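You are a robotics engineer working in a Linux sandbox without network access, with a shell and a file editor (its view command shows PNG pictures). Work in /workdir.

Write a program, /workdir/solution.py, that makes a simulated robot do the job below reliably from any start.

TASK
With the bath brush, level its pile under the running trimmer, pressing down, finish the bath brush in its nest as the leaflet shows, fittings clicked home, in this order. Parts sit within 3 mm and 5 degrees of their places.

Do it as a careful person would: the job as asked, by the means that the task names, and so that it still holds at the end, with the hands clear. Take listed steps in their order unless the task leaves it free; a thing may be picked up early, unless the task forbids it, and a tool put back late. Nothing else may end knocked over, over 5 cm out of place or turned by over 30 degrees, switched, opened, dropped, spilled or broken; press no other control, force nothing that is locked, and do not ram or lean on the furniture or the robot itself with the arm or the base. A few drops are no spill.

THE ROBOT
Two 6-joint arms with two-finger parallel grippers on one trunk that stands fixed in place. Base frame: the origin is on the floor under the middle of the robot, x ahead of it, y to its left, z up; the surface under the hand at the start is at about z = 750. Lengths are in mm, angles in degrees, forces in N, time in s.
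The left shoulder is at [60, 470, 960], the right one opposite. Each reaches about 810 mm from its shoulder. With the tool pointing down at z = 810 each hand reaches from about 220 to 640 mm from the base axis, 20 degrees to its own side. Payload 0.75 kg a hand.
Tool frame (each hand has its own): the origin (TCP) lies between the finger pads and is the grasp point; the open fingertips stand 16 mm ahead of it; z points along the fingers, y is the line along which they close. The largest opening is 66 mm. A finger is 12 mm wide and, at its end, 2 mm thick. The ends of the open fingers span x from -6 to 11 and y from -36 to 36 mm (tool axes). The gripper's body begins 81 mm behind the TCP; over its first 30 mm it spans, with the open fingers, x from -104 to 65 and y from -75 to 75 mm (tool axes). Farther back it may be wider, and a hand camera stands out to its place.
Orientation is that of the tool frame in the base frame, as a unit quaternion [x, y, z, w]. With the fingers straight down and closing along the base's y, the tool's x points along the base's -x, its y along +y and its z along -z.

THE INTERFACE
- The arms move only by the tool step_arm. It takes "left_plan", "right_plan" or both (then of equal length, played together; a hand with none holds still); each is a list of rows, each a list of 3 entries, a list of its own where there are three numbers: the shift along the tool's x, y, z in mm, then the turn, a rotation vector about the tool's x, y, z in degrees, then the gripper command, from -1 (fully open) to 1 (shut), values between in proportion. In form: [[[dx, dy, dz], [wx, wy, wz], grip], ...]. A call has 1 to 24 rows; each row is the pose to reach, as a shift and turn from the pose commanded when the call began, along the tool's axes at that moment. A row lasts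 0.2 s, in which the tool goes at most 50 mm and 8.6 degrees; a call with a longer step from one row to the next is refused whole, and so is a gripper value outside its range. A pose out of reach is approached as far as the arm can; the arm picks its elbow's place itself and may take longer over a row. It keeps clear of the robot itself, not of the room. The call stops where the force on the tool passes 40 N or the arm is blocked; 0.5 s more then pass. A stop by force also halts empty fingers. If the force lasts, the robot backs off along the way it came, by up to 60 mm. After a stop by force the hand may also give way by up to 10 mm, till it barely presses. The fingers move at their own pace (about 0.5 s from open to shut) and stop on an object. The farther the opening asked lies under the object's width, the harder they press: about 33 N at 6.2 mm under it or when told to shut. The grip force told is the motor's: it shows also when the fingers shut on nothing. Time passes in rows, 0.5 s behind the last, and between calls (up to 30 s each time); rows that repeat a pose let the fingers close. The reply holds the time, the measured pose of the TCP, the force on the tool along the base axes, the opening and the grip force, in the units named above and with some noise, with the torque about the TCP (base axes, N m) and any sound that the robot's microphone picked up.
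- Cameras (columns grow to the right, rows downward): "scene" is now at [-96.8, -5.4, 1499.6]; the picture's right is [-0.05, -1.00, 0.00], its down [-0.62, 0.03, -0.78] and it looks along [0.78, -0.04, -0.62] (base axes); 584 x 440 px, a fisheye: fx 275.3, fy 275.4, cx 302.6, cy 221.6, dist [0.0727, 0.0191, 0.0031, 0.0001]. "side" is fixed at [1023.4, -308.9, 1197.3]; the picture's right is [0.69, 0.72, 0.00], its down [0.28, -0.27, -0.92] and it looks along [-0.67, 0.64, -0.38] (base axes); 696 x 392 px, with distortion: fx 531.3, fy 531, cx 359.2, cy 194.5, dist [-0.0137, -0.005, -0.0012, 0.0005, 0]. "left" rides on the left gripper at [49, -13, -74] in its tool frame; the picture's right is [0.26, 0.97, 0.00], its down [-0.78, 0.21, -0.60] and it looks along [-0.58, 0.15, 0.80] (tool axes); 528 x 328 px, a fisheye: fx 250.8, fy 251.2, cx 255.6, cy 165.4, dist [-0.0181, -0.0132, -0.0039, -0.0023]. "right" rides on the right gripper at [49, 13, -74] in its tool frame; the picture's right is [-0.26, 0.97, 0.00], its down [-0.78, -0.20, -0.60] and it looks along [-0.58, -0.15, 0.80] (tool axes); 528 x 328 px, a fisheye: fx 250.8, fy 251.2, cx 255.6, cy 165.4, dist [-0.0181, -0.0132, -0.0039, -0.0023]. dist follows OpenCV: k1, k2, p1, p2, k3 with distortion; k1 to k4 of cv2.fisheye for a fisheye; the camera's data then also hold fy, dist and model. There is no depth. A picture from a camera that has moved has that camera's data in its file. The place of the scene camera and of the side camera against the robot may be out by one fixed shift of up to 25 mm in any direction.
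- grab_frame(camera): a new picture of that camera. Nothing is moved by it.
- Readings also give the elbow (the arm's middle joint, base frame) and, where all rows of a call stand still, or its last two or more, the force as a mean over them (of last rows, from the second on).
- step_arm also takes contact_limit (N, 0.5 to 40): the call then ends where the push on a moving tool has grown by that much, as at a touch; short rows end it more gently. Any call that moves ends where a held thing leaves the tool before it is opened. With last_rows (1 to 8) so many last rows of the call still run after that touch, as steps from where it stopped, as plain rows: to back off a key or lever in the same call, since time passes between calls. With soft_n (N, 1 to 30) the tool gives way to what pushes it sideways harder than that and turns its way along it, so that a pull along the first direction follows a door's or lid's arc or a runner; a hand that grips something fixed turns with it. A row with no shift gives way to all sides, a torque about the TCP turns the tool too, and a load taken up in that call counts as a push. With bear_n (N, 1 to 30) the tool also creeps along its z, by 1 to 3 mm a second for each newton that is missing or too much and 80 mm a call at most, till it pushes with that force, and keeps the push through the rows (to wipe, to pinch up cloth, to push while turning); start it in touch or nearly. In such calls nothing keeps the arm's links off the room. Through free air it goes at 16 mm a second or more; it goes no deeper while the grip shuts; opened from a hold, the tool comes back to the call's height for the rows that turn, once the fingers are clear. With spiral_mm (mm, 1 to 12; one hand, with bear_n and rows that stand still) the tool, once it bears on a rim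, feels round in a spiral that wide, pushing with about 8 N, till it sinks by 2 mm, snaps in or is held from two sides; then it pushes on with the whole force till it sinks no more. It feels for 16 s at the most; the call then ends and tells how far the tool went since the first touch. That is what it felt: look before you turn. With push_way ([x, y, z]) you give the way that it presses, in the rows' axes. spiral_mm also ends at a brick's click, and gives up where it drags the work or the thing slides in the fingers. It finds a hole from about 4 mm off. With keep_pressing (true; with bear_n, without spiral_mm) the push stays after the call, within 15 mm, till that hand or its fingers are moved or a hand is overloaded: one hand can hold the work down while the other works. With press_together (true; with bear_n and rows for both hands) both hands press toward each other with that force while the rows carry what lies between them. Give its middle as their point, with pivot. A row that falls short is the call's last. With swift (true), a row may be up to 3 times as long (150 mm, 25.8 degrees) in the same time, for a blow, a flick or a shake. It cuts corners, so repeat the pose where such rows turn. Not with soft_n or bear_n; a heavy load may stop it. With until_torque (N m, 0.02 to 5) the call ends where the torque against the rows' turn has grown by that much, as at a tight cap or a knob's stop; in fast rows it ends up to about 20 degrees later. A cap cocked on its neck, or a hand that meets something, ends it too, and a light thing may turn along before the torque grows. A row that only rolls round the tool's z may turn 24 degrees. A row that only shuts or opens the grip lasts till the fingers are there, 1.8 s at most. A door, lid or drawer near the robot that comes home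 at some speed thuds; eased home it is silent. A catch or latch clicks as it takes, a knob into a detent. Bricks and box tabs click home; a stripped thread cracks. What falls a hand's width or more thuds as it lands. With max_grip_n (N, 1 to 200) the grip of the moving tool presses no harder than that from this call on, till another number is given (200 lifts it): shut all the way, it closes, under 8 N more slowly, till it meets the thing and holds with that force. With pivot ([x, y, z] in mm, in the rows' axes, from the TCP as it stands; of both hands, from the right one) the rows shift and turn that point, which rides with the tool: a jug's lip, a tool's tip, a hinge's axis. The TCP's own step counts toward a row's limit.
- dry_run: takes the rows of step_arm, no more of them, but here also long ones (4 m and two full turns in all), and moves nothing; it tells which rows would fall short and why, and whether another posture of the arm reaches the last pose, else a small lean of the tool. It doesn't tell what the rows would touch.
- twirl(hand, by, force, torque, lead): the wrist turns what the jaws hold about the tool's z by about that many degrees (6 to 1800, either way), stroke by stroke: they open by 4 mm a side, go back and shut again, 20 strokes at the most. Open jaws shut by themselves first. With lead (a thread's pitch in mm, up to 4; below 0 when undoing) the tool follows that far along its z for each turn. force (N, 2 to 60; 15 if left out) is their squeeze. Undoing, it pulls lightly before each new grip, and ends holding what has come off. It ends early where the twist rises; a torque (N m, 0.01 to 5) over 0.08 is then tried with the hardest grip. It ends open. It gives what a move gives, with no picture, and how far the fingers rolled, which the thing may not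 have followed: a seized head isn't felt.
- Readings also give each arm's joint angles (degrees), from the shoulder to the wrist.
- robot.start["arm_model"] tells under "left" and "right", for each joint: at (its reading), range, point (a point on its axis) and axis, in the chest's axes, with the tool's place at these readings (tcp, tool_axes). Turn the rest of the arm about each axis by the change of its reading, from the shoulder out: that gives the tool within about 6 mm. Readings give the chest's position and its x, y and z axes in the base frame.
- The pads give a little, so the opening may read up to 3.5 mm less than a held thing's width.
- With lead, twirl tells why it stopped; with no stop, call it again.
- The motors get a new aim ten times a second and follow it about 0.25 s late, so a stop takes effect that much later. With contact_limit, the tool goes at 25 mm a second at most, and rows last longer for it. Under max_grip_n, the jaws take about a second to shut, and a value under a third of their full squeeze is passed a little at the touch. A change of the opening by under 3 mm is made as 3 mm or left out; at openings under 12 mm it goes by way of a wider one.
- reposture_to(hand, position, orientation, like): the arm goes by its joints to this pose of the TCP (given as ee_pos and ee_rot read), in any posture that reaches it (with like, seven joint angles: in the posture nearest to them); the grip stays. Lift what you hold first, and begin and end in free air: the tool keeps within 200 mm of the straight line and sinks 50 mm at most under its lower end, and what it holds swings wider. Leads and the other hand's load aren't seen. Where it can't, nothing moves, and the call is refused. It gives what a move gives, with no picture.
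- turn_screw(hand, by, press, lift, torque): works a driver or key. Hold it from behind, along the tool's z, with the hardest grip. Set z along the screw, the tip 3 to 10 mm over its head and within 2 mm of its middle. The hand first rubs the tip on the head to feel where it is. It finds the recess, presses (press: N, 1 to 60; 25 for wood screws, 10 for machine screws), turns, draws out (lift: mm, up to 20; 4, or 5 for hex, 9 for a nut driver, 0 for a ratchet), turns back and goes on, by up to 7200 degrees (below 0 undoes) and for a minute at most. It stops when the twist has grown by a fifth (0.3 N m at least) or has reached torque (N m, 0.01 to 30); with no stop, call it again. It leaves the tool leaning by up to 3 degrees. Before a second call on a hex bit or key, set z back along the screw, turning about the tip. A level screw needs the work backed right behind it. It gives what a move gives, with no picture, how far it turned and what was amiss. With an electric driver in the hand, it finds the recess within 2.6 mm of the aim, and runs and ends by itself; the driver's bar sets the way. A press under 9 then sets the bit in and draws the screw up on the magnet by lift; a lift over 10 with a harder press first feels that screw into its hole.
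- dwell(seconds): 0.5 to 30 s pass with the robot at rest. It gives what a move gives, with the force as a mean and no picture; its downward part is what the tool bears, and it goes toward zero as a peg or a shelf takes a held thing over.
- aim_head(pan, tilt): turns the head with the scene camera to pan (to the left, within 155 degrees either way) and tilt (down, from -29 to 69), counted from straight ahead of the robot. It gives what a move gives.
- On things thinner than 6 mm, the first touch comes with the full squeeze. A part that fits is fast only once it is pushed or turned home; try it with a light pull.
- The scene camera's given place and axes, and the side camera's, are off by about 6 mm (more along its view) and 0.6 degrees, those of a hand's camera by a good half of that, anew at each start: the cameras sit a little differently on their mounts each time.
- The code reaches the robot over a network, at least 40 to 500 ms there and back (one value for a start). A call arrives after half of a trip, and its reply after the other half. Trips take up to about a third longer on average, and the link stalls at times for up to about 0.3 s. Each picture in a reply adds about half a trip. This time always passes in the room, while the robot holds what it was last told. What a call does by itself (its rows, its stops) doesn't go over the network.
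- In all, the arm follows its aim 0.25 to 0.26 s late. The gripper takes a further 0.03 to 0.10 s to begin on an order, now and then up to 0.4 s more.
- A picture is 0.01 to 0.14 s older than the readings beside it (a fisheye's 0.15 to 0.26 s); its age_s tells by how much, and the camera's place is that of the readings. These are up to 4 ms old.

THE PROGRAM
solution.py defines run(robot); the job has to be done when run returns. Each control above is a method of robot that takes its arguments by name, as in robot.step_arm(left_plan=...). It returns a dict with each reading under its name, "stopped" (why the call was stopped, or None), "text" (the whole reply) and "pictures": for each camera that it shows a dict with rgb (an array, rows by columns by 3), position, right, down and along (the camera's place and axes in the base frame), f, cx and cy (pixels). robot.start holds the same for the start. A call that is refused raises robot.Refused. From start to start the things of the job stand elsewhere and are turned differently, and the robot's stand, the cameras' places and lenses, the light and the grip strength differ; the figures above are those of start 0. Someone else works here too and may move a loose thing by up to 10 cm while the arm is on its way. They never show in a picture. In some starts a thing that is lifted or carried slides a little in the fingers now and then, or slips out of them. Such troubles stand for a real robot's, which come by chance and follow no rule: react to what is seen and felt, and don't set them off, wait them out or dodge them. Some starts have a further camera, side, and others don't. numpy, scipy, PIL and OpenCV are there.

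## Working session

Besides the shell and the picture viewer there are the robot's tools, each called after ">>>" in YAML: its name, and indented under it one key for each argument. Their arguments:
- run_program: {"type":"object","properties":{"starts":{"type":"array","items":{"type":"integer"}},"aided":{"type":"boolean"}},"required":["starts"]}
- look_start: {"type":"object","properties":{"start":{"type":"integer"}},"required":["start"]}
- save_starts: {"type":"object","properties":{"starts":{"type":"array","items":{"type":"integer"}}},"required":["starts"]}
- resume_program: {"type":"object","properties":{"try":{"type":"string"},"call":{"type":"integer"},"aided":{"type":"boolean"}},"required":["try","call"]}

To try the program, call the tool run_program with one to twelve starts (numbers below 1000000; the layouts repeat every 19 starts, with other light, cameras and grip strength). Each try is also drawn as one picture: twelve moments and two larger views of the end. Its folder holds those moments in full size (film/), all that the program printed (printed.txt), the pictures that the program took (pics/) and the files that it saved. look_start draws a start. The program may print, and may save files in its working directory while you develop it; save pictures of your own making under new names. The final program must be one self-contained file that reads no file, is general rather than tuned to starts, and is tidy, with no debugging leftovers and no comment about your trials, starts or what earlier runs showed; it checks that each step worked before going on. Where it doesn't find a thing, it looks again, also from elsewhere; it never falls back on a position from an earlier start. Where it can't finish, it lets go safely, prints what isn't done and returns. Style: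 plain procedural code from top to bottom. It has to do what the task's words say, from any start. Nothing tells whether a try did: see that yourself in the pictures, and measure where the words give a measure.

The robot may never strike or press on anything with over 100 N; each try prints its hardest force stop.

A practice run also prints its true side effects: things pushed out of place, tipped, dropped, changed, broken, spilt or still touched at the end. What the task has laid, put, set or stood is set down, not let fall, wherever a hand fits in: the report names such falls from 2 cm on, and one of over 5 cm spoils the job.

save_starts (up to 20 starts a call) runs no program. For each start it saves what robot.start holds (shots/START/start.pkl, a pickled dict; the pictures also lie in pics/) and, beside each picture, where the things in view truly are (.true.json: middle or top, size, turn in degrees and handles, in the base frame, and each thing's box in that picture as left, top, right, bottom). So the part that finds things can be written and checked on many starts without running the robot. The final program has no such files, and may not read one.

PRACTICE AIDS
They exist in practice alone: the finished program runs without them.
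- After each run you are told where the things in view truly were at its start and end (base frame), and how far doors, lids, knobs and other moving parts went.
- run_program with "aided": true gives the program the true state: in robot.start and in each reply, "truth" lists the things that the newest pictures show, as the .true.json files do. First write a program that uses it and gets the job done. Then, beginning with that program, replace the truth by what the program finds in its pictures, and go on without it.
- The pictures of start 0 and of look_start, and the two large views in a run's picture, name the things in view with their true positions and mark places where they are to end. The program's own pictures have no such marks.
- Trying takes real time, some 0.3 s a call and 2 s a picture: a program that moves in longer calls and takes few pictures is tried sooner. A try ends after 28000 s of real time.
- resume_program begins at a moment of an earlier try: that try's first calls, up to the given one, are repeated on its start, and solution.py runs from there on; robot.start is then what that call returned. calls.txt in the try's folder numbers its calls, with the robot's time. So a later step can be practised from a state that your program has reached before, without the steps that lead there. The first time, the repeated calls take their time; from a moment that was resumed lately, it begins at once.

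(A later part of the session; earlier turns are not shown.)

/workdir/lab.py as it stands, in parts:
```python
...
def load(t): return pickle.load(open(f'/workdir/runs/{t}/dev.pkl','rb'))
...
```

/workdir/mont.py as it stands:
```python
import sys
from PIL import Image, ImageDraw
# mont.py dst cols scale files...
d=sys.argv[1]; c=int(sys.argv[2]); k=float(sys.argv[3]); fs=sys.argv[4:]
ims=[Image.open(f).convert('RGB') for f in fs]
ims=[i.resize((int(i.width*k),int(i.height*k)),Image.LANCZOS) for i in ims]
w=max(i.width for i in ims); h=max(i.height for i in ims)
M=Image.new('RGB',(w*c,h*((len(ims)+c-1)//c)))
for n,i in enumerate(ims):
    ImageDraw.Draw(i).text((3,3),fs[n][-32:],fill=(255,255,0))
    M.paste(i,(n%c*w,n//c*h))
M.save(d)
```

```bash
cd /workdir && ls runs/020_start9 runs/020_start2; grep -v '^ *$' runs/020_start2/printed.txt | cut -c1-230 | tail -62
```

```text
runs/020_start2:
calls.txt
dev.pkl
film
film.png
fit022.jpg
fit026.jpg
fit028.jpg
fit033.jpg
fit037.jpg
fit041.jpg
fit043.jpg
fit045.jpg
fit049.jpg
fit053.jpg
fit055.jpg
fit058.jpg
fit063.jpg
fit065.jpg
fit067.jpg
fit070.jpg
fit073.jpg
fit083.jpg
fit084.jpg
fit093.jpg
fit094.jpg
fit098.jpg
fit102.jpg
fit104.jpg
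pics
printed.txt
solution.py

runs/020_start9:
calls.txt
dev.pkl
film
film.png
fit022.jpg
fit026.jpg
fit028.jpg
fit031.jpg
fit035.jpg
fit039.jpg
fit041.jpg
fit043.jpg
fit046.jpg
fit050.jpg
fit052.jpg
fit054.jpg
fit058.jpg
fit060.jpg
fit062.jpg
fit065.jpg
fit068.jpg
fit077.jpg
fit078.jpg
fit086.jpg
fit087.jpg
fit090.jpg
fit093.jpg
fit095.jpg
fit098.jpg
fit102.jpg
fit104.jpg
fit108.jpg
fit110.jpg
fit112.jpg
fit115.jpg
fit119.jpg
fit121.jpg
fit125.jpg
pics
printed.txt
solution.py
[79 130s] drive l [732 131 998] miss [ 1.9  5.5 -5.7] F [-11   6   3] w 35.0 q [26 45 60 -4 -1  4] push [ 1.6  0.1 -5. ]
[79 130s] > slide [12. -9.] [ 15.8  -1.1  -9.1   0.4  -1.1 152.3] [-11   6   3] TRUE [ 810   86 1013] yaw 147.0 tilt 0 est-true [23.  -5.2 -6. ]
[80 130s]    TEXT stopped in row 3 (left hand): the force on the tool passed its limit at 40 N (the readings are from after the stop); the commanded pose is now the measured one
[80 131s] drive l [735 136 997] miss [-7.6  1.6 -6.9] F [0 0 0] w 35.0 q [26 45 60 -5  0  4] push [ 1.5  0.4 -5. ]
[80 131s] > slide [26.   1.8] [ 19.2   4.4 -11.3   0.7  -1.6 152.7] [0 0 0] TRUE [ 809   93 1013] yaw 147.0 tilt 1 est-true [27.2 -7.2 -7.7]
[81 131s]    TEXT stopped in row 6 (left hand): the force on the tool passed its limit at 40 N (the readings are from after the stop); the commanded pose is now the measured one
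[81 133s] drive l [ 744  145 1001] miss [-9.4  1.  -3.3] F [-3  2  0] w 35.0 q [25 46 58 -2  2  1] push [ 1.5  0.7 -5. ]
[81 133s] > slide [38. 14.] [ 29.3  16.1  -9.    1.3  -1.7 153.6] [-3  2  0] TRUE [ 811  105 1014] yaw 148.0 tilt 1 est-true [34.6 -8.6 -5.9]
[82 133s]    TEXT stopped in row 6 (left hand): the force on the tool passed its limit at 40 N (the readings are from after the stop); the commanded pose is now the measured one
[82 134s] drive l [ 748  143 1000] miss [-4.7 -0.6 -4.2] F [ 4 -2  0] w 34.6 q [25 47 55  1  3 -2] push [ 1.5 -0.2 -5. ]
[82 134s] > slide [38. 14.] [ 34.   14.6  -9.7   1.3  -1.  153.7] [ 4 -2  0] TRUE [ 811  107 1014] yaw 148.0 tilt 0 est-true [ 39.3 -11.9  -6.6]
[83 134s] look r l-0.78 r-0.57 r+0.64 tr0.55 bh0.10 
[84 134s] look l l-0.62 tr0.27 held [189.5  -0.4  13.3 112.8  -1.  140.1]
[85 137s] drive l [ 732  117 1001] miss [-10.7 -17.   -3.3] F [16 -8 -3] w 34.6 q [27 46 58  0  0  0] push [-1.  -1.2 -5. ]
[85 137s] > slide [26.   1.8] [ 13.6 -18.1  -6.5   0.3  -1.2 151.3] [16 -8 -3] TRUE [ 794   82 1013] yaw 147.0 tilt 0 est-true [ 37.3 -16.8  -3.6]
[86 139s] drive l [ 735  140 1002] miss [ 4.8 14.  -2.2] F [16 -7 -2] w 34.6 q [26 44 61  0 -1  0] push [-0.3  1.4 -5. ]
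[86 139s] > slide [12. -9.] [ 20.    9.5  -5.6   0.5  -0.7 153.1] [16 -7 -2] TRUE [ 799  107 1014] yaw 149.0 tilt 1 est-true [ 37.1 -16.   -3.6]
[87 142s] drive l [ 703  107 1002] miss [-11.  -15.6  -1.7] F [14 -7 -2] w 34.6 q [29 41 67  1 -4 -2] push [-1.3 -1.1 -5. ]
[87 142s] > slide [ -5. -14.] [-17.4 -31.9  -4.5   0.2  -0.9 149.8] [14 -7 -2] TRUE [ 765   70 1014] yaw 146.0 tilt 1 est-true [ 36.6 -17.4  -2.9]
[88 144s] drive l [ 692  132 1002] miss [ 1.4  7.4 -1.5] F [11 -7 -2] w 34.2 q [28 37 75  0 -8  0] push [-1.   1.3 -5. ]
[88 144s] > slide [-30. -14.] [-26.2  -3.6  -4.3   0.1  -1.  151. ] [11 -7 -2] TRUE [ 754   95 1014] yaw 148.0 tilt 1 est-true [ 37.4 -15.7  -2.7]
[89 147s] drive l [ 662  120 1009] miss [-4.6 -6.   5.2] F [12 -6 -4] w 34.2 q [ 30  33  82  -2 -12   1] push [-1.1 -0.3 -3.2]
[89 147s] > slide [-55. -14.] [-59.7 -21.    6.1  -1.4  -1.  148.7] [12 -6 -4] TRUE [ 724   82 1018] yaw 147.0 tilt 3 est-true [ 35.3 -18.3   2.2]
[90 149s] drive l [ 669  128 1015] miss [ 2.   2.3 11.1] F [-2 -1 -5] w 33.8 q [ 29  33  82  -1 -12   1] push [ 0.2  0.3 -0.5]
[90 149s] > slide [-55. -14.] [-51.  -10.2  15.8  -2.8   0.1 149.8] [-2 -1 -5] TRUE [ 733   93 1022] yaw 149.0 tilt 4 est-true [ 33.8 -19.1   6.4]
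[92 155s] drive l [ 592  169 1026] miss [-0.2 -0.1 22. ] F [ 8 -5 -3] w 33.8 q [ 29  18 106  -1 -23   0] push [-0.4  0.2 -0.5]
[92 155s] > slide [-128.7   30.3] [-127.5   31.    31.5   -4.9    0.1  149.4] [ 8 -5 -3] TRUE [ 657  134 1028] yaw 151.0 tilt 7 est-true [ 32.  -20.3  14.1]
[93 155s] look r r-0.52 r+0.64 tr0.59 bh0.05 
[94 155s] look l l-0.45 l+0.33 r-0.88 r+0.62 tr0.44 bh0.09 held [189.5  -0.6  12.9 113.   -1.3 140.1]
[95 158s] jaws (50,) {} 49.8 0.2 moved [-0.8  0.4  6.7]
[96 159s] drive l [ 588  169 1075] miss [-2.   0.6 15.7] F [-1 -1 -5] w 49.8 q [ 29  13 104  -2 -20   0]
[98 160s] look l l-1.00 l+1.00 r-0.88 r+0.25 tr0.30 bh0.34 
[98 160s] > plan_stroke 189.0 78 [-14.  -14.  -14.   -9.    1.8  14. ] 153.0
[100 169s] drive r [ 115 -264 1102] miss [ 0.1 -1.   2.9] F [0 4 4] w 66.1 q [ 75 -31 108   0  95  30]
[101 172s] drive l [ 639  141 1025] miss [-0.4 -0.6  1.3] F [-12   7  -4] w 55.9 q [29 36 51 -1 53  1]
[102 172s] look l l-0.95 l+0.71 tr0.42 bh0.27 
[103 174s] drive l [637 141 997] miss [ 0.4 -0.1 -5.2] F [14 -8  1] w 55.9 q [30 36 56 -2 48  2]
[104 174s] look l l-0.94 l+0.89 tr0.36 bh0.20 
[104 174s] > take RAISED Lost('the brush is not where it was')
[104 174s] > lay_in_nest RAISED Lost('the brush is not where it was')
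Traceback (most recent call last):
  File "solution.py", line 1264, in run
    (globals().get('trial') or _run)(robot)
    ~~~~~~~~~~~~~~~~~~~~~~~~~~~~~~~~^^^^^^^
  File "solution.py", line 1269, in trial
    wake(robot); survey(); level_pile(); lay_in_nest()
                                         ~~~~~~~~~~~^^
  File "solution.py", line 1230, in g
    try: r = f(*a, **k)
             ~^^^^^^^^^
  File "solution.py", line 1108, in lay_in_nest
    take('left', 'brush', C, above=25)
    ~~~~^^^^^^^^^^^^^^^^^^^^^^^^^^^^^^
  File "solution.py", line 1230, in g
    try: r = f(*a, **k)
             ~^^^^^^^^^
  File "solution.py", line 940, in take
    spot(h, name)
    ~~~~^^^^^^^^^
  File "solution.py", line 922, in spot
    raise Lost(f'the {name} is not where it was')
<run_path>.Lost: the brush is not where it was
```

```bash
cd /workdir && grep -v '^ *$' runs/020_start2/printed.txt | cut -c1-230 | sed -n '/^\[5[5-9] /,/^\[80 /p' | head -60; echo; grep -v '^ *$' runs/020_start9/printed.txt | cut -c1-200 | grep -E '> |look' | sed -n '/^\[5[0-9] /,$p' | head -70
```

```text
[55 83s] look l l-0.56 l+0.28 tr0.41 bh0.25 held [134.   -0.2   6.6  64.9  -0.7 167.4]
[56 85s] drive l [ 557  191 1005] miss [2.2 0.3 2. ] F [ 5 -2  0] w 33.4 q [29 15 89  0 36 -1]
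[56 85s] > aim brush [-209.4   80.8    7.6   -1.    -0.2  149.1] TRUE [ 604  167 1018] yaw 151.0 tilt 3 est-true [ 2.6 -4.4  4.4]
[57 89s] drive l [ 639  143 1006] miss [-0.9 -0.1  2.2] F [-12   7  -4] w 33.4 q [29 35 55  0 49 -1]
[58 89s] look l l-1.00 l+0.50 tr0.34 bh0.39 held [134.2  -0.2   6.3  65.3  -0.5 167.3]
[59 91s] drive l [ 640  142 1003] miss [ 0.1 -0.2  1.7] F [-2  0  2] w 33.4 q [29 36 55  0 49 -1]
[59 91s] > aim brush [-128.4   30.4    3.9   -0.1    0.2  149.1] TRUE [ 688  118 1017] yaw 151.0 tilt 2 est-true [ 2.  -3.9  2.5]
[60 92s] drive l [ 641  143 1000] miss [ 0.7 -0.1  1.3] F [ 8 -3  2] w 33.4 q [29 36 55  0 48 -1] push [ 0.   0.  -0.5]
[61 94s] jaws (50,) {} 49.8 0.0 moved [-1.6  0.1 -1.4]
[62 95s] drive l [ 639  142 1023] miss [-0.5 -0.3 -1.4] F [-13   7  -4] w 49.8 q [29 37 50  0 54 -1]
[63 95s] look l l-1.00 l+0.67 tr0.48 bh0.81 
[63 95s] > set_down [-129.1   30.    -0.2   -0.6    0.2  149. ] TRUE [ 689  118 1013] yaw 151.0 tilt 0 est-true [ 0.5 -4.4  1.8]
[64 100s] drive l [ 593  168 1023] miss [ 0.5 -0.6 -4.8] F [ 8 -4 -2] w 55.5 q [ 29  17 104  -2 -17   2]
[65 100s] look l l-1.00 l+0.63 tr0.35 bh0.88 
[66 102s] drive l [ 592  169 1005] miss [-0.5 -0.2 -1.4] F [2 0 3] w 55.5 q [ 29  19 106  -1 -21   1]
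[67 102s] look l l-1.00 l+0.65 tr0.41 bh0.79 
[68 103s] drive l [ 592  169 1002] miss [-0.9 -0.7 -0.1] F [ 1 -1  4] w 55.5 q [ 29  19 106  -3 -22   2]
[69 105s] jaws (0,) {} 33.4 31.3 moved [0.3 0.3 0.3]
[70 105s] look l l-0.99 l+0.73 tr0.42 bh0.73 held [189.3  -0.4  13.4 112.6  -1.  140.2]
[70 105s] > take left brush in hand [189.3  -0.4  13.4 112.6  -1.  140.2] w 33.4 TRUE [ 689  118 1013] yaw 151.0 tilt 0 est-true [ 0.5 -5.4  2.7]
[72 113s] drive r [ 703  -79 1033] miss [ 1.2 -2.7  1.9] F [-11  -7   2] w 66.1 q [  32   46   65    1  -26 -139]
[73 113s] look r l-0.12 l+0.25 r-0.48 r+0.59 tr0.60 bh0.65 
[75 120s] drive l [ 667  123 1009] miss [-0.7 -2.7  5.6] F [-9  5  0] w 33.4 q [ 29  33  81  -2 -12   2] push [ 0.4 -0.2 -0.5]
[75 120s] > slide [-55. -14.] [-54.6 -16.4   8.3  -2.1   0.  149.3] [-9  5  0] TRUE [ 764   73 1016] yaw 151.0 tilt 2 est-true [ 0.3 -5.1  5.6]
[76 122s] drive l [ 669  129 1002] miss [ 1.7  2.6 -1.5] F [-2  0  4] w 33.4 q [ 29  34  81  -2 -11   2] push [ 0.2  0.7 -3.2]
[76 122s] > slide [-55. -14.] [-51.7  -9.9  -2.5  -0.5  -0.7 149.7] [-2  0  4] TRUE [ 766   78 1013] yaw 151.0 tilt 0 est-true [ 1.2 -4.2 -0.5]
[77 124s] drive l [ 691  124 1002] miss [-0.5 -0.7 -1.7] F [-10   4   4] w 33.4 q [28 38 74 -5 -7  4] push [ 1.6 -0.3 -5. ]
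[77 124s] > slide [-30. -14.] [-29.9 -14.8  -3.7  -0.2  -1.1 149.9] [-10   4   4] TRUE [ 786   71 1013] yaw 150.0 tilt 0 est-true [ 2.9 -2.  -1.4]
[78 127s] drive l [ 716  125 1002] miss [ 1.   2.2 -2.2] F [-8  3  4] w 33.8 q [28 42 65 -2 -3  1] push [ 1.7 -0.1 -5. ]
[78 127s] > slide [ -5. -14.] [ -2.4 -10.1  -4.8  -0.   -1.5 151.3] [-8  3  4] TRUE [ 806   71 1013] yaw 147.0 tilt 0 est-true [ 9.5  1.6 -2.1]
[79 130s] drive l [732 131 998] miss [ 1.9  5.5 -5.7] F [-11   6   3] w 35.0 q [26 45 60 -4 -1  4] push [ 1.6  0.1 -5. ]
[79 130s] > slide [12. -9.] [ 15.8  -1.1  -9.1   0.4  -1.1 152.3] [-11   6   3] TRUE [ 810   86 1013] yaw 147.0 tilt 0 est-true [23.  -5.2 -6. ]
[80 130s]    TEXT stopped in row 3 (left hand): the force on the tool passed its limit at 40 N (the readings are from after the stop); the commanded pose is now the measured one

[50 76s] look l l-0.90 l+0.64 tr0.47 bh0.80 held [ 111.7   -0.1    4.7  -33.6    1.1 -176.8]
[50 76s] > carry brush in hand [ 111.7   -0.1    4.7  -33.6    1.1 -176.8] TRUE [ 545  256 1061] yaw 157.0 tilt 2 est-true [-2.9  2.5 -0.6]
[50 76s] > plan_stroke 166.0 54 [0. 0. 0. 0. 0. 0.] 173.0
[52 79s] look l l-0.96 l+0.63 tr0.51 bh0.80 held [ 111.6   -0.1    4.7  -33.6    1.2 -176.8]
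[52 79s] > aim brush [-211.2   78.1    5.3   -0.3   -0.   153.9] TRUE [ 547  257 1019] yaw 157.0 tilt 1 est-true [-3.1  2.5 -0.5]
[54 83s] look l l-0.90 l+0.75 tr0.61 bh0.81 held [ 111.6   -0.1    4.6  -33.6    1.1 -176.8]
[54 83s] > aim brush [-127.    35.7    5.1   -0.3    0.1  154.5] TRUE [ 633  217 1020] yaw 157.0 tilt 1 est-true [-3.1  2.7 -1.4]
[58 88s] look l l-1.00 l+0.67 tr0.59 bh0.86 
[58 88s] > set_down [-128.2   33.7   -0.1   -0.2    0.   154.2] TRUE [ 633  215 1013] yaw 157.0 tilt 0 est-true [-3.8  2.6  0.3]
[60 91s] look l l-1.00 l+1.00 tr0.42 bh0.85 
[62 93s] look l l-1.00 l+0.92 tr0.36 bh0.56 
[65 96s] look l l-0.80 l+0.62 tr0.36 bh0.55 held [165.3  -0.4  10.2  81.6  -0.3 160.4]
[65 96s] > take left brush in hand [165.3  -0.4  10.2  81.6  -0.3 160.4] w 33.8 TRUE [ 634  215 1013] yaw 157.0 tilt 0 est-true [-2.9  2.   0.1]
[68 104s] look r l-0.38 l+0.25 r-0.77 r+0.67 tr0.46 bh0.27 
[69 109s] > slide [-55.   0.] [-55.7  -2.2   2.7  -0.6  -0.9 154. ] [-9  3 -2] TRUE [ 707  183 1015] yaw 157.0 tilt 1 est-true [-4.9 -1.6  0.4]
[70 111s] > slide [-55.   0.] [-55.9   5.2  -3.    0.8  -1.  154.5] [ 8 -6  3] TRUE [ 706  189 1013] yaw 157.0 tilt 0 est-true [-4.3 -0.9 -2. ]
[71 115s] > slide [-30.   0.] [-33.4  -4.   -1.8   0.4  -0.5 157.8] [-8  5  0] TRUE [ 727  177 1013] yaw 160.0 tilt 0 est-true [-4.2 -1.1 -1.4]
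[72 118s] > slide [-5.  0.] [ -7.7  -1.2  -2.    0.   -0.8 162.1] [-5  3  2] TRUE [ 751  175 1013] yaw 164.0 tilt 0 est-true [-4.4 -1.  -1.8]
[73 121s] > slide [12.  0.] [  8.4  -2.5  -2.3   0.3  -0.6 165.7] [-10   6   2] TRUE [ 766  170 1013] yaw 168.0 tilt 0 est-true [-4.4 -1.3 -1.9]
[74 124s] > slide [26.  0.] [ 23.5  -1.1  -2.8   0.4  -0.7 169.4] [-11   7   0] TRUE [ 780  167 1013] yaw 172.0 tilt 0 est-true [-4.3 -1.3 -2.3]
[75 127s] > slide [38.  0.] [ 33.5  -6.4  -3.    0.7  -0.2 172.4] [-11   8   0] TRUE [ 790  159 1013] yaw 175.0 tilt 0 est-true [-4.4 -2.  -2.4]
[76 129s] > slide [38.  0.] [ 33.8  -4.8  -2.6   0.5  -0.9 172.6] [-5  1  0] TRUE [ 790  159 1013] yaw 175.0 tilt 0 est-true [-4.2 -1.  -2.1]
[77 129s] look r l-0.60 r-0.77 r+0.86 tr0.47 bh0.27 
[78 129s] look l l-1.00 l+0.21 tr0.42 bh0.52 held [ 165.3   -0.3   10.2  -81.7    0.8 -160.1]
[79 133s] > slide [26.  0.] [ 26.7   8.4  -1.3   0.3  -1.  170.2] [11 -9  5] TRUE [ 782  177 1013] yaw 172.0 tilt 0 est-true [-4.  -2.6 -1.2]
[80 136s] > slide [12.  0.] [  9.5   1.   -2.5   0.8  -0.8 165.8] [10 -7  4] TRUE [ 767  174 1013] yaw 168.0 tilt 0 est-true [-4.8 -1.9 -1.9]
[81 138s] > slide [-5.  0.] [ -6.4   3.6  -1.5   0.3  -1.1 162.5] [10 -6  4] TRUE [ 752  181 1013] yaw 165.0 tilt 0 est-true [-4.9 -2.6 -1.3]
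[82 142s] > slide [-30.   0.] [-32.5   0.9  -3.    0.9  -1.2 158.1] [ 8 -5  4] TRUE [ 728  182 1013] yaw 161.0 tilt 0 est-true [-4.9 -1.7 -2.2]
[83 146s] > slide [-55.   0.] [-58.1   0.7  -2.8   0.6  -1.1 154. ] [ 4 -3  3] TRUE [ 704  186 1013] yaw 157.0 tilt 0 est-true [-4.6 -1.9 -2.1]
[84 147s] > slide [-55.   0.] [-55.8  -1.3   0.9  -0.3  -0.2 154. ] [-10   2  -2] TRUE [ 706  185 1014] yaw 157.0 tilt 1 est-true [-4.4 -2.5 -0.6]
[85 152s] > slide [-127.    34.9] [-128.    31.9    1.1   -0.3   -0.3  153.9] [ 8 -4 -2] TRUE [ 633  215 1014] yaw 156.0 tilt 1 est-true [-4.7 -1.9 -0.2]
[86 152s] look r l-0.62 l+0.25 r-0.77 r+0.72 tr0.50 bh0.61 
[87 152s] look l l-0.70 l+0.12 r+0.25 tr0.32 bh0.54 held [ 165.4   -0.4   10.   -82.     0.6 -160.1]
[90 156s] look l l-0.80 l+0.85 r+0.25 tr0.43 bh0.84 
[90 156s] > plan_stroke 166.0 54 [0. 0. 0. 0. 0. 0.] 173.0
[93 165s] look l l-1.00 l+0.62 tr0.54 bh0.90 
[95 167s] look l l-0.72 l+0.70 tr0.45 bh0.85 
[98 170s] look l l-0.73 l+1.00 tr0.49 bh0.85 held [ 114.4   -0.2    7.2  -41.4    0.6 -175.1]
[98 170s] > take left brush in hand [ 114.4   -0.2    7.2  -41.4    0.6 -175.1] w 33.8 TRUE [ 633  215 1013] yaw 156.0 tilt 0 est-true [-5.6 -1.  -0.8]
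[98 170s] > turning_place [  10.    72.  -165.2] 115.0 [  28.   19.  129.   53.   23. -100.]
[102 182s] look l l-1.00 l+0.77 bd0.64 bh0.89 held [ 114.6    0.     7.3  -41.4    1.1 -174.9]
[102 182s] > carry brush in hand [ 114.6    0.     7.3  -41.4    1.1 -174.9] TRUE [369 199 811] yaw 103.0 tilt 1 est-true [-4.   0.5 -0.3]
[104 184s] look l l-1.00 l+0.50 bd0.75 bh0.90 held [ 114.6    0.     7.3  -41.3    1.5 -174.8]
[104 184s] > aim brush [ 175.8  121.3    7.6   -1.4   -0.3 -165.6] TRUE [366 200 798] yaw 103.0 tilt 2 est-true [-4.1  0.6 -0.1]
[108 190s] look l l-1.00 l+0.86 bd0.79 bh0.88 lp0.44 
[108 190s] > set_down [ 175.8  122.6    0.1   -0.2    0.  -166.1] TRUE [368 201 789] yaw 103.0 tilt 0 est-true [-4.3  0.1  0.2]
[108 190s] > choose brush left tilt 0 [ 41.  28. 106.   2.  45. -40.] [ 49.  16. 128.   2.  35. 134.]
[110 193s] look l l-1.00 l+0.78 bd0.84 bh0.92 pd0.38 et0.99 
[112 196s] look l l-1.00 l+0.35 bd0.70 bh0.89 r30.25 et0.94 
[115 198s] look l l-0.90 l+0.37 bd0.80 bh0.86 et0.81 held [  78.6    0.     4.2   -0.4    1.2 -179.3]
[115 198s] > take left brush in hand [  78.6    0.     4.2   -0.4    1.2 -179.3] w 33.8 TRUE [370 201 789] yaw 103.0 tilt 0 est-true [-5.   0.   0.6]
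[119 211s] look l l-0.64 l+0.75 bd0.82 bh0.86 held [  78.4    0.1    4.3   -0.1    1.9 -179.3]
[119 211s] > carry brush in hand [  78.4    0.1    4.3   -0.1    1.9 -179.3] TRUE [265 229 805] yaw -91.0 tilt 2 est-true [-3.7 -0.6  0.6]
[121 213s] look l l-0.70 l+0.75 bd0.77 bh0.84 held [  78.3    0.1    4.2   -0.1    2.2 -179.4]
[121 213s] > aim brush [-0.3  0.3  9.9 -0.2  0.4  0.3] TRUE [264 229 797] yaw -91.0 tilt 2 est-true [-3.1 -1.1  1.4]
[125 218s] look l l-1.00 l+1.00 bd0.76 lt0.04 bh0.86 
[125 218s] > set_down [-1.2 -0.7  0.1 -0.  -0.1  0.1] TRUE [264 229 789] yaw -91.0 tilt 0 est-true [-4.4 -0.   0.2]
[125 218s] > lay_in_nest [-1.2 -0.7  0.1 -0.  -0.1  0.1] TRUE [264 229 789] yaw -91.0 tilt 0 est-true [-4.4 -0.   0.2]
```

```bash
cd /workdir && python mont.py /tmp/m.jpg 2 0.8 runs/020_start2/fit070.jpg runs/020_start2/fit073.jpg runs/020_start2/fit083.jpg runs/020_start2/fit084.jpg
```

```text
(no output)
```

View /tmp/m.jpg

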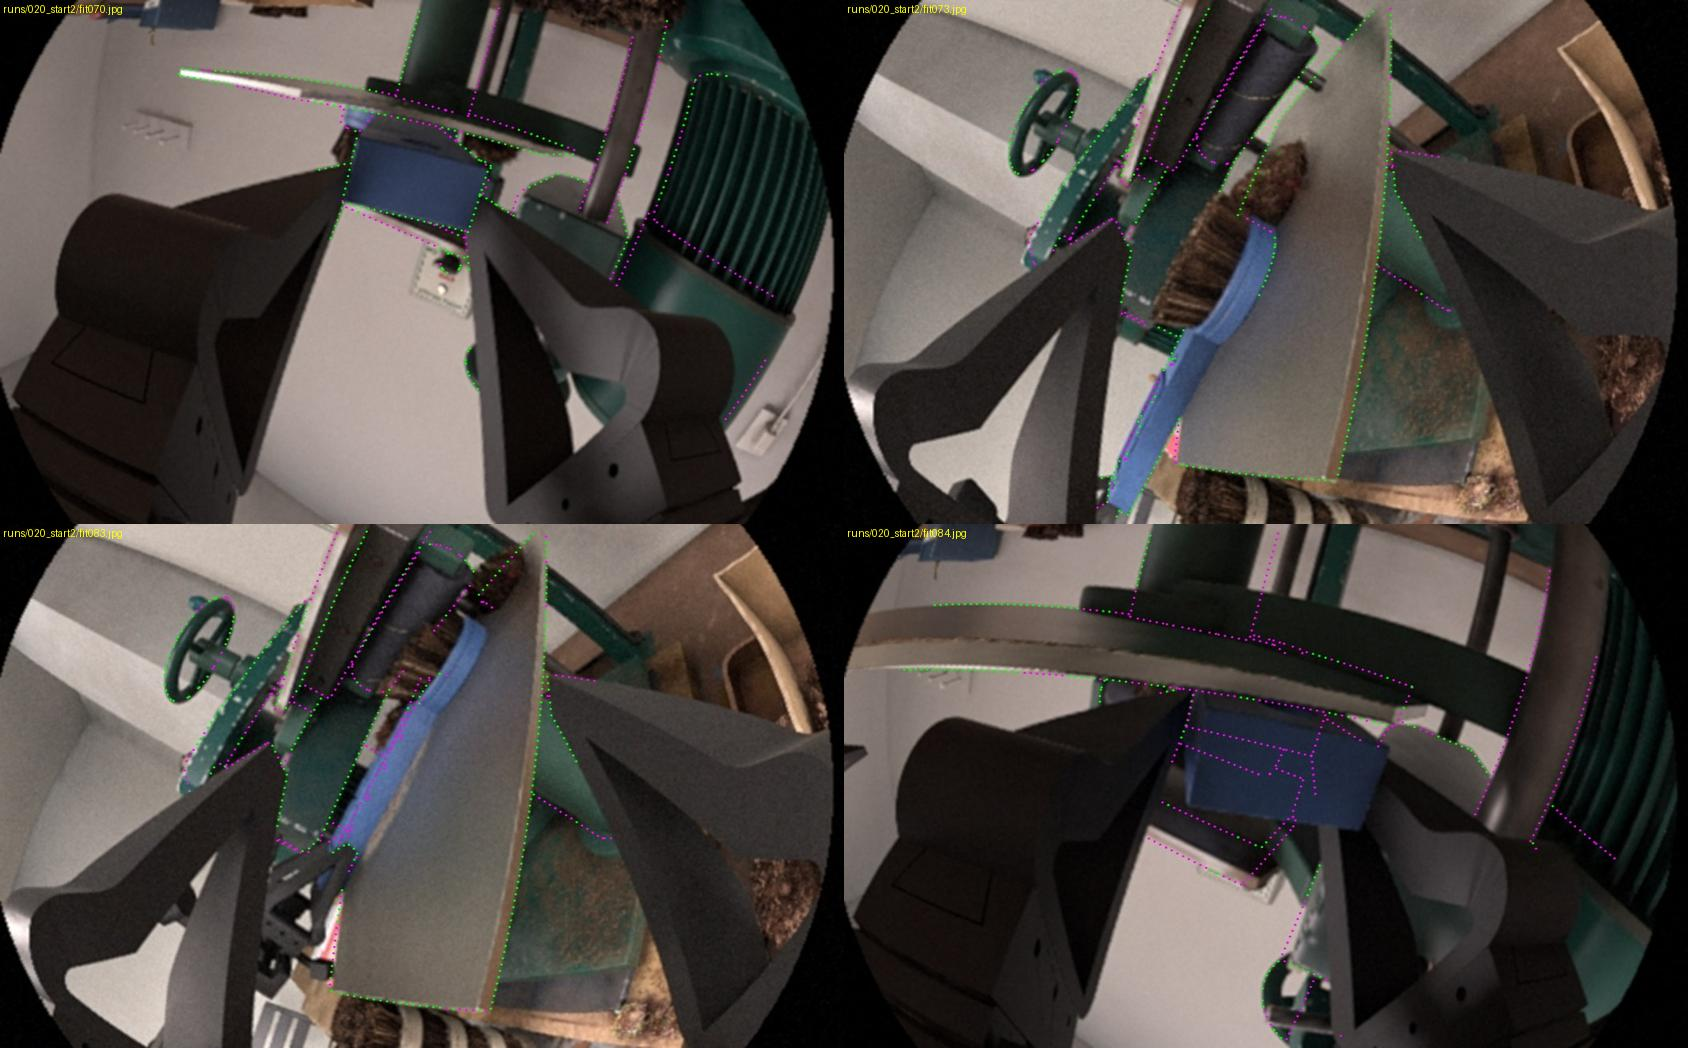

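```bash
cd /workdir && cat lab.py | head -30; python - <<'E'
import pickle
for run in ('020_start2','020_start9'):
    d=pickle.load(open(f'runs/{run}/dev.pkl','rb'))
    for e in d['log']:
        if e[1] in ('step_arm','grab_frame') and e[0] in (70,73,77,78,79,82,83) :
            tr=e[3].get('truth',[])
            print(run,e[0],[(t['name'][:14],t.get('centre')) for t in tr if t['name'] not in ('brass rivet',)][:14])
E
```

```text
import pickle,zlib,glob,sys,time,os
exec(''.join(open(f).read() for f in sorted(glob.glob('/workdir/src/p[0-9]*.py'))))
np.set_printoptions(precision=2,suppress=True,linewidth=220)
def load(t): return pickle.load(open(f'/workdir/runs/{t}/dev.pkl','rb'))
def state(d,n): S.clear(); S.update(pickle.loads(zlib.decompress(d['states'][n])))
020_start2 70 [('bath brush', [689.0, 118.0, 1013.0]), ('work board', [363.0, 40.0, 762.0]), ('wooden grip', [304.0, -104.0, 771.0]), ('red thumb pad', [430.0, -57.0, 776.0]), ('steel eyelet', [429.0, -106.0, 777.0]), ('white hanging ', [428.0, -157.0, 784.0]), ('rough brush', [596.0, 181.0, 911.0]), ('rough brush', [594.0, 180.0, 865.0]), ('clamp screw', [722.0, 213.0, 1052.0]), ('rough brush', [592.0, 179.0, 819.0]), ('trimmed brush', [586.0, 366.0, 869.0]), ('rough brush', [589.0, 178.0, 773.0]), ('trimmed brush', [585.0, 365.0, 835.0])]
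020_start2 73 [('bath brush', [689.0, 118.0, 1013.0]), ('work board', [363.0, 40.0, 762.0]), ('wooden grip', [304.0, -104.0, 771.0]), ('red thumb pad', [430.0, -57.0, 776.0]), ('steel eyelet', [429.0, -106.0, 777.0]), ('white hanging ', [428.0, -157.0, 784.0]), ('rough brush', [596.0, 181.0, 911.0]), ('rough brush', [594.0, 180.0, 865.0]), ('clamp screw', [722.0, 213.0, 1052.0]), ('dark fibre wad', [817.0, 56.0, 1001.0]), ('rough brush', [592.0, 179.0, 819.0]), ('trimmed brush', [586.0, 366.0, 869.0]), ('rough brush', [589.0, 178.0, 773.0])]
020_start2 77 [('bath brush', [786.0, 71.0, 1013.0]), ('work board', [363.0, 40.0, 762.0]), ('wooden grip', [304.0, -104.0, 771.0]), ('red thumb pad', [430.0, -57.0, 776.0]), ('steel eyelet', [429.0, -106.0, 777.0]), ('white hanging ', [428.0, -157.0, 784.0]), ('clamp screw', [722.0, 213.0, 1052.0]), ('rough brush', [596.0, 181.0, 911.0]), ('rough brush', [594.0, 180.0, 865.0]), ('dark fibre wad', [846.0, 129.0, 1000.0]), ('rough brush', [592.0, 179.0, 819.0]), ('trimmer head', [893.0, 151.0, 1062.0]), ('sanding drum', [885.0, 57.0, 1044.0])]
020_start2 78 [('bath brush', [806.0, 71.0, 1013.0]), ('work board', [363.0, 40.0, 762.0]), ('wooden grip', [304.0, -104.0, 771.0]), ('red thumb pad', [430.0, -57.0, 776.0]), ('steel eyelet', [429.0, -106.0, 777.0]), ('white hanging ', [428.0, -157.0, 784.0]), ('clamp screw', [722.0, 213.0, 1052.0]), ('dark fibre wad', [846.0, 129.0, 1000.0]), ('rough brush', [596.0, 181.0, 911.0]), ('rough brush', [594.0, 180.0, 865.0]), ('trimmer head', [893.0, 151.0, 1062.0]), ('sanding drum', [885.0, 57.0, 1044.0]), ('rough brush', [592.0, 179.0, 819.0])]
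020_start2 79 [('bath brush', [810.0, 86.0, 1013.0]), ('work board', [363.0, 40.0, 762.0]), ('wooden grip', [304.0, -104.0, 771.0]), ('red thumb pad', [430.0, -57.0, 776.0]), ('steel eyelet', [429.0, -106.0, 777.0]), ('white hanging ', [428.0, -157.0, 784.0]), ('clamp screw', [722.0, 213.0, 1052.0]), ('dark fibre wad', [846.0, 129.0, 1000.0]), ('rough brush', [596.0, 181.0, 911.0]), ('trimmer head', [893.0, 151.0, 1062.0]), ('rough brush', [594.0, 180.0, 865.0]), ('sanding drum', [885.0, 57.0, 1044.0]), ('rough brush', [592.0, 179.0, 819.0])]
020_start2 82 [('bath brush', [811.0, 107.0, 1014.0]), ('work board', [363.0, 40.0, 762.0]), ('wooden grip', [304.0, -104.0, 771.0]), ('red thumb pad', [430.0, -57.0, 776.0]), ('steel eyelet', [429.0, -106.0, 777.0]), ('white hanging ', [428.0, -157.0, 784.0]), ('clamp screw', [722.0, 213.0, 1052.0]), ('dark fibre wad', [847.0, 132.0, 1000.0]), ('rough brush', [596.0, 181.0, 911.0]), ('trimmer head', [893.0, 151.0, 1062.0]), ('sanding drum', [885.0, 57.0, 1044.0]), ('rough brush', [594.0, 180.0, 865.0]), ('rough brush', [592.0, 179.0, 819.0])]
020_start2 83 [('bath brush', [811.0, 107.0, 1014.0]), ('work board', [363.0, 40.0, 762.0]), ('wooden grip', [304.0, -104.0, 771.0]), ('red thumb pad', [430.0, -57.0, 776.0]), ('steel eyelet', [429.0, -106.0, 777.0]), ('white hanging ', [428.0, -157.0, 784.0]), ('clamp screw', [722.0, 213.0, 1052.0]), ('dark fibre wad', [847.0, 132.0, 1000.0]), ('rough brush', [596.0, 181.0, 911.0]), ('trimmer head', [893.0, 151.0, 1062.0]), ('sanding drum', [885.0, 57.0, 1044.0]), ('rough brush', [594.0, 180.0, 865.0]), ('rough brush', [592.0, 179.0, 819.0])]
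020_start9 70 [('bath brush', [706.0, 189.0, 1013.0]), ('work board', [318.0, 139.0, 762.0]), ('wooden grip', [261.0, -5.0, 771.0]), ('red thumb pad', [387.0, 43.0, 776.0]), ('steel eyelet', [386.0, -7.0, 777.0]), ('white hanging ', [385.0, -57.0, 784.0]), ('clamp screw', [672.0, 313.0, 1052.0]), ('rough brush', [546.0, 281.0, 911.0]), ('dark fibre wad', [805.0, 91.0, 1001.0]), ('rough brush', [544.0, 280.0, 865.0]), ('dark fibre wad', [824.0, 198.0, 1000.0]), ('rough brush', [542.0, 279.0, 819.0]), ('sanding drum', [835.0, 157.0, 1044.0])]
020_start9 73 [('bath brush', [766.0, 170.0, 1013.0]), ('work board', [318.0, 139.0, 762.0]), ('wooden grip', [261.0, -5.0, 771.0]), ('red thumb pad', [387.0, 43.0, 776.0]), ('steel eyelet', [386.0, -7.0, 777.0]), ('white hanging ', [385.0, -57.0, 784.0]), ('clamp screw', [672.0, 313.0, 1052.0]), ('dark fibre wad', [810.0, 84.0, 1001.0]), ('sanding drum', [835.0, 157.0, 1044.0]), ('dark fibre wad', [846.0, 216.0, 1000.0]), ('rough brush', [546.0, 281.0, 911.0]), ('trimmer head', [843.0, 251.0, 1062.0]), ('rough brush', [544.0, 280.0, 865.0])]
020_start9 77 [('bath brush', [790.0, 159.0, 1013.0]), ('work board', [318.0, 139.0, 762.0]), ('wooden grip', [261.0, -5.0, 771.0]), ('red thumb pad', [387.0, 43.0, 776.0]), ('steel eyelet', [386.0, -7.0, 777.0]), ('white hanging ', [385.0, -57.0, 784.0]), ('dark fibre wad', [810.0, 84.0, 1001.0]), ('sanding drum', [835.0, 157.0, 1044.0]), ('clamp screw', [672.0, 313.0, 1052.0]), ('dark fibre wad', [849.0, 218.0, 1000.0]), ('trimmer head', [843.0, 251.0, 1062.0]), ('rough brush', [546.0, 281.0, 911.0]), ('rough brush', [544.0, 280.0, 865.0])]
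020_start9 78 [('bath brush', [790.0, 159.0, 1013.0]), ('work board', [318.0, 139.0, 762.0]), ('wooden grip', [261.0, -5.0, 771.0]), ('red thumb pad', [387.0, 43.0, 776.0]), ('steel eyelet', [386.0, -7.0, 777.0]), ('white hanging ', [385.0, -57.0, 784.0]), ('dark fibre wad', [810.0, 84.0, 1001.0]), ('sanding drum', [835.0, 157.0, 1044.0]), ('clamp screw', [672.0, 313.0, 1052.0]), ('dark fibre wad', [849.0, 218.0, 1000.0]), ('trimmer head', [843.0, 251.0, 1062.0]), ('rough brush', [546.0, 281.0, 911.0]), ('rough brush', [544.0, 280.0, 865.0])]
020_start9 79 [('bath brush', [782.0, 177.0, 1013.0]), ('work board', [318.0, 139.0, 762.0]), ('wooden grip', [261.0, -5.0, 771.0]), ('red thumb pad', [387.0, 43.0, 776.0]), ('steel eyelet', [386.0, -7.0, 777.0]), ('white hanging ', [385.0, -57.0, 784.0]), ('clamp screw', [672.0, 313.0, 1052.0]), ('sanding drum', [835.0, 157.0, 1044.0]), ('dark fibre wad', [810.0, 84.0, 1001.0]), ('dark fibre wad', [846.0, 227.0, 1000.0]), ('trimmer head', [843.0, 251.0, 1062.0]), ('rough brush', [546.0, 281.0, 911.0]), ('rough brush', [544.0, 280.0, 865.0])]
020_start9 82 [('bath brush', [728.0, 182.0, 1013.0]), ('work board', [318.0, 139.0, 762.0]), ('wooden grip', [261.0, -5.0, 771.0]), ('red thumb pad', [387.0, 43.0, 776.0]), ('steel eyelet', [386.0, -7.0, 777.0]), ('white hanging ', [385.0, -57.0, 784.0]), ('clamp screw', [672.0, 313.0, 1052.0]), ('rough brush', [546.0, 281.0, 911.0]), ('dark fibre wad', [810.0, 84.0, 1001.0]), ('rough brush', [544.0, 280.0, 865.0]), ('dark fibre wad', [845.0, 227.0, 1000.0]), ('sanding drum', [835.0, 157.0, 1044.0]), ('trimmer head', [843.0, 251.0, 1062.0])]
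020_start9 83 [('bath brush', [704.0, 186.0, 1013.0]), ('work board', [318.0, 139.0, 762.0]), ('wooden grip', [261.0, -5.0, 771.0]), ('red thumb pad', [387.0, 43.0, 776.0]), ('steel eyelet', [386.0, -7.0, 777.0]), ('white hanging ', [385.0, -57.0, 784.0]), ('clamp screw', [672.0, 313.0, 1052.0]), ('rough brush', [546.0, 281.0, 911.0]), ('dark fibre wad', [810.0, 84.0, 1001.0]), ('rough brush', [544.0, 280.0, 865.0]), ('rough brush', [542.0, 279.0, 819.0]), ('sanding drum', [835.0, 157.0, 1044.0]), ('dark fibre wad', [845.0, 227.0, 1000.0])]
```

View /workdir/runs/020_start2/film.png

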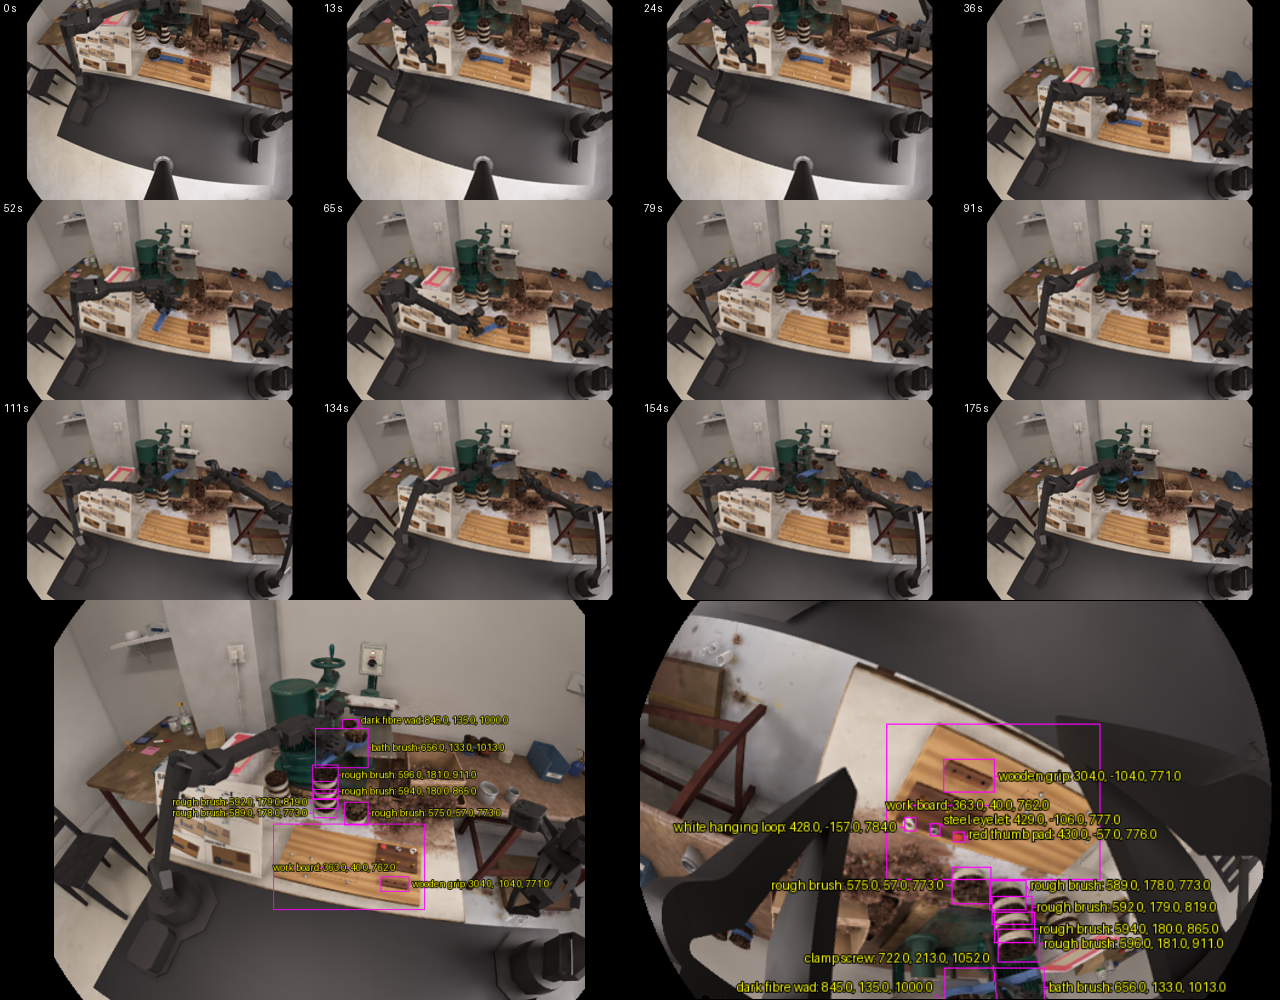

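```bash
cd /workdir && python - <<'E'
import pickle,cv2,numpy as np
from PIL import Image
ims=[]
for run in ('020_start2','020_start5','020_start9'):
    d=pickle.load(open(f'runs/{run}/dev.pkl','rb'))
    ns=[e[0] for e in d['log'] if e[1]=='grab_frame' and e[2]['camera']=='right' and e[0]>60][:2]
    print(run,ns)
    row=[]
    for n in ns:
        p=d['pics'][n]; im=np.array(p['rgb'])
        ang=np.degrees(np.arctan2(p['right'][2],-p['down'][2]))
        M=cv2.getRotationMatrix2D((240,100),ang,3.2); M[:,2]+=np.array([450,260])-(240,100)
        row.append(cv2.warpAffine(im,M,(900,520),flags=cv2.INTER_CUBIC))
    ims.append(np.hstack(row))
im=np.vstack(ims); im=(255*(im/255.)**0.7).astype(np.uint8)
Image.fromarray(im).save('/tmp/m.jpg',quality=90)
E
```

```text
020_start2 [73, 83]
020_start5 [72, 81]
020_start9 [68, 77]
```

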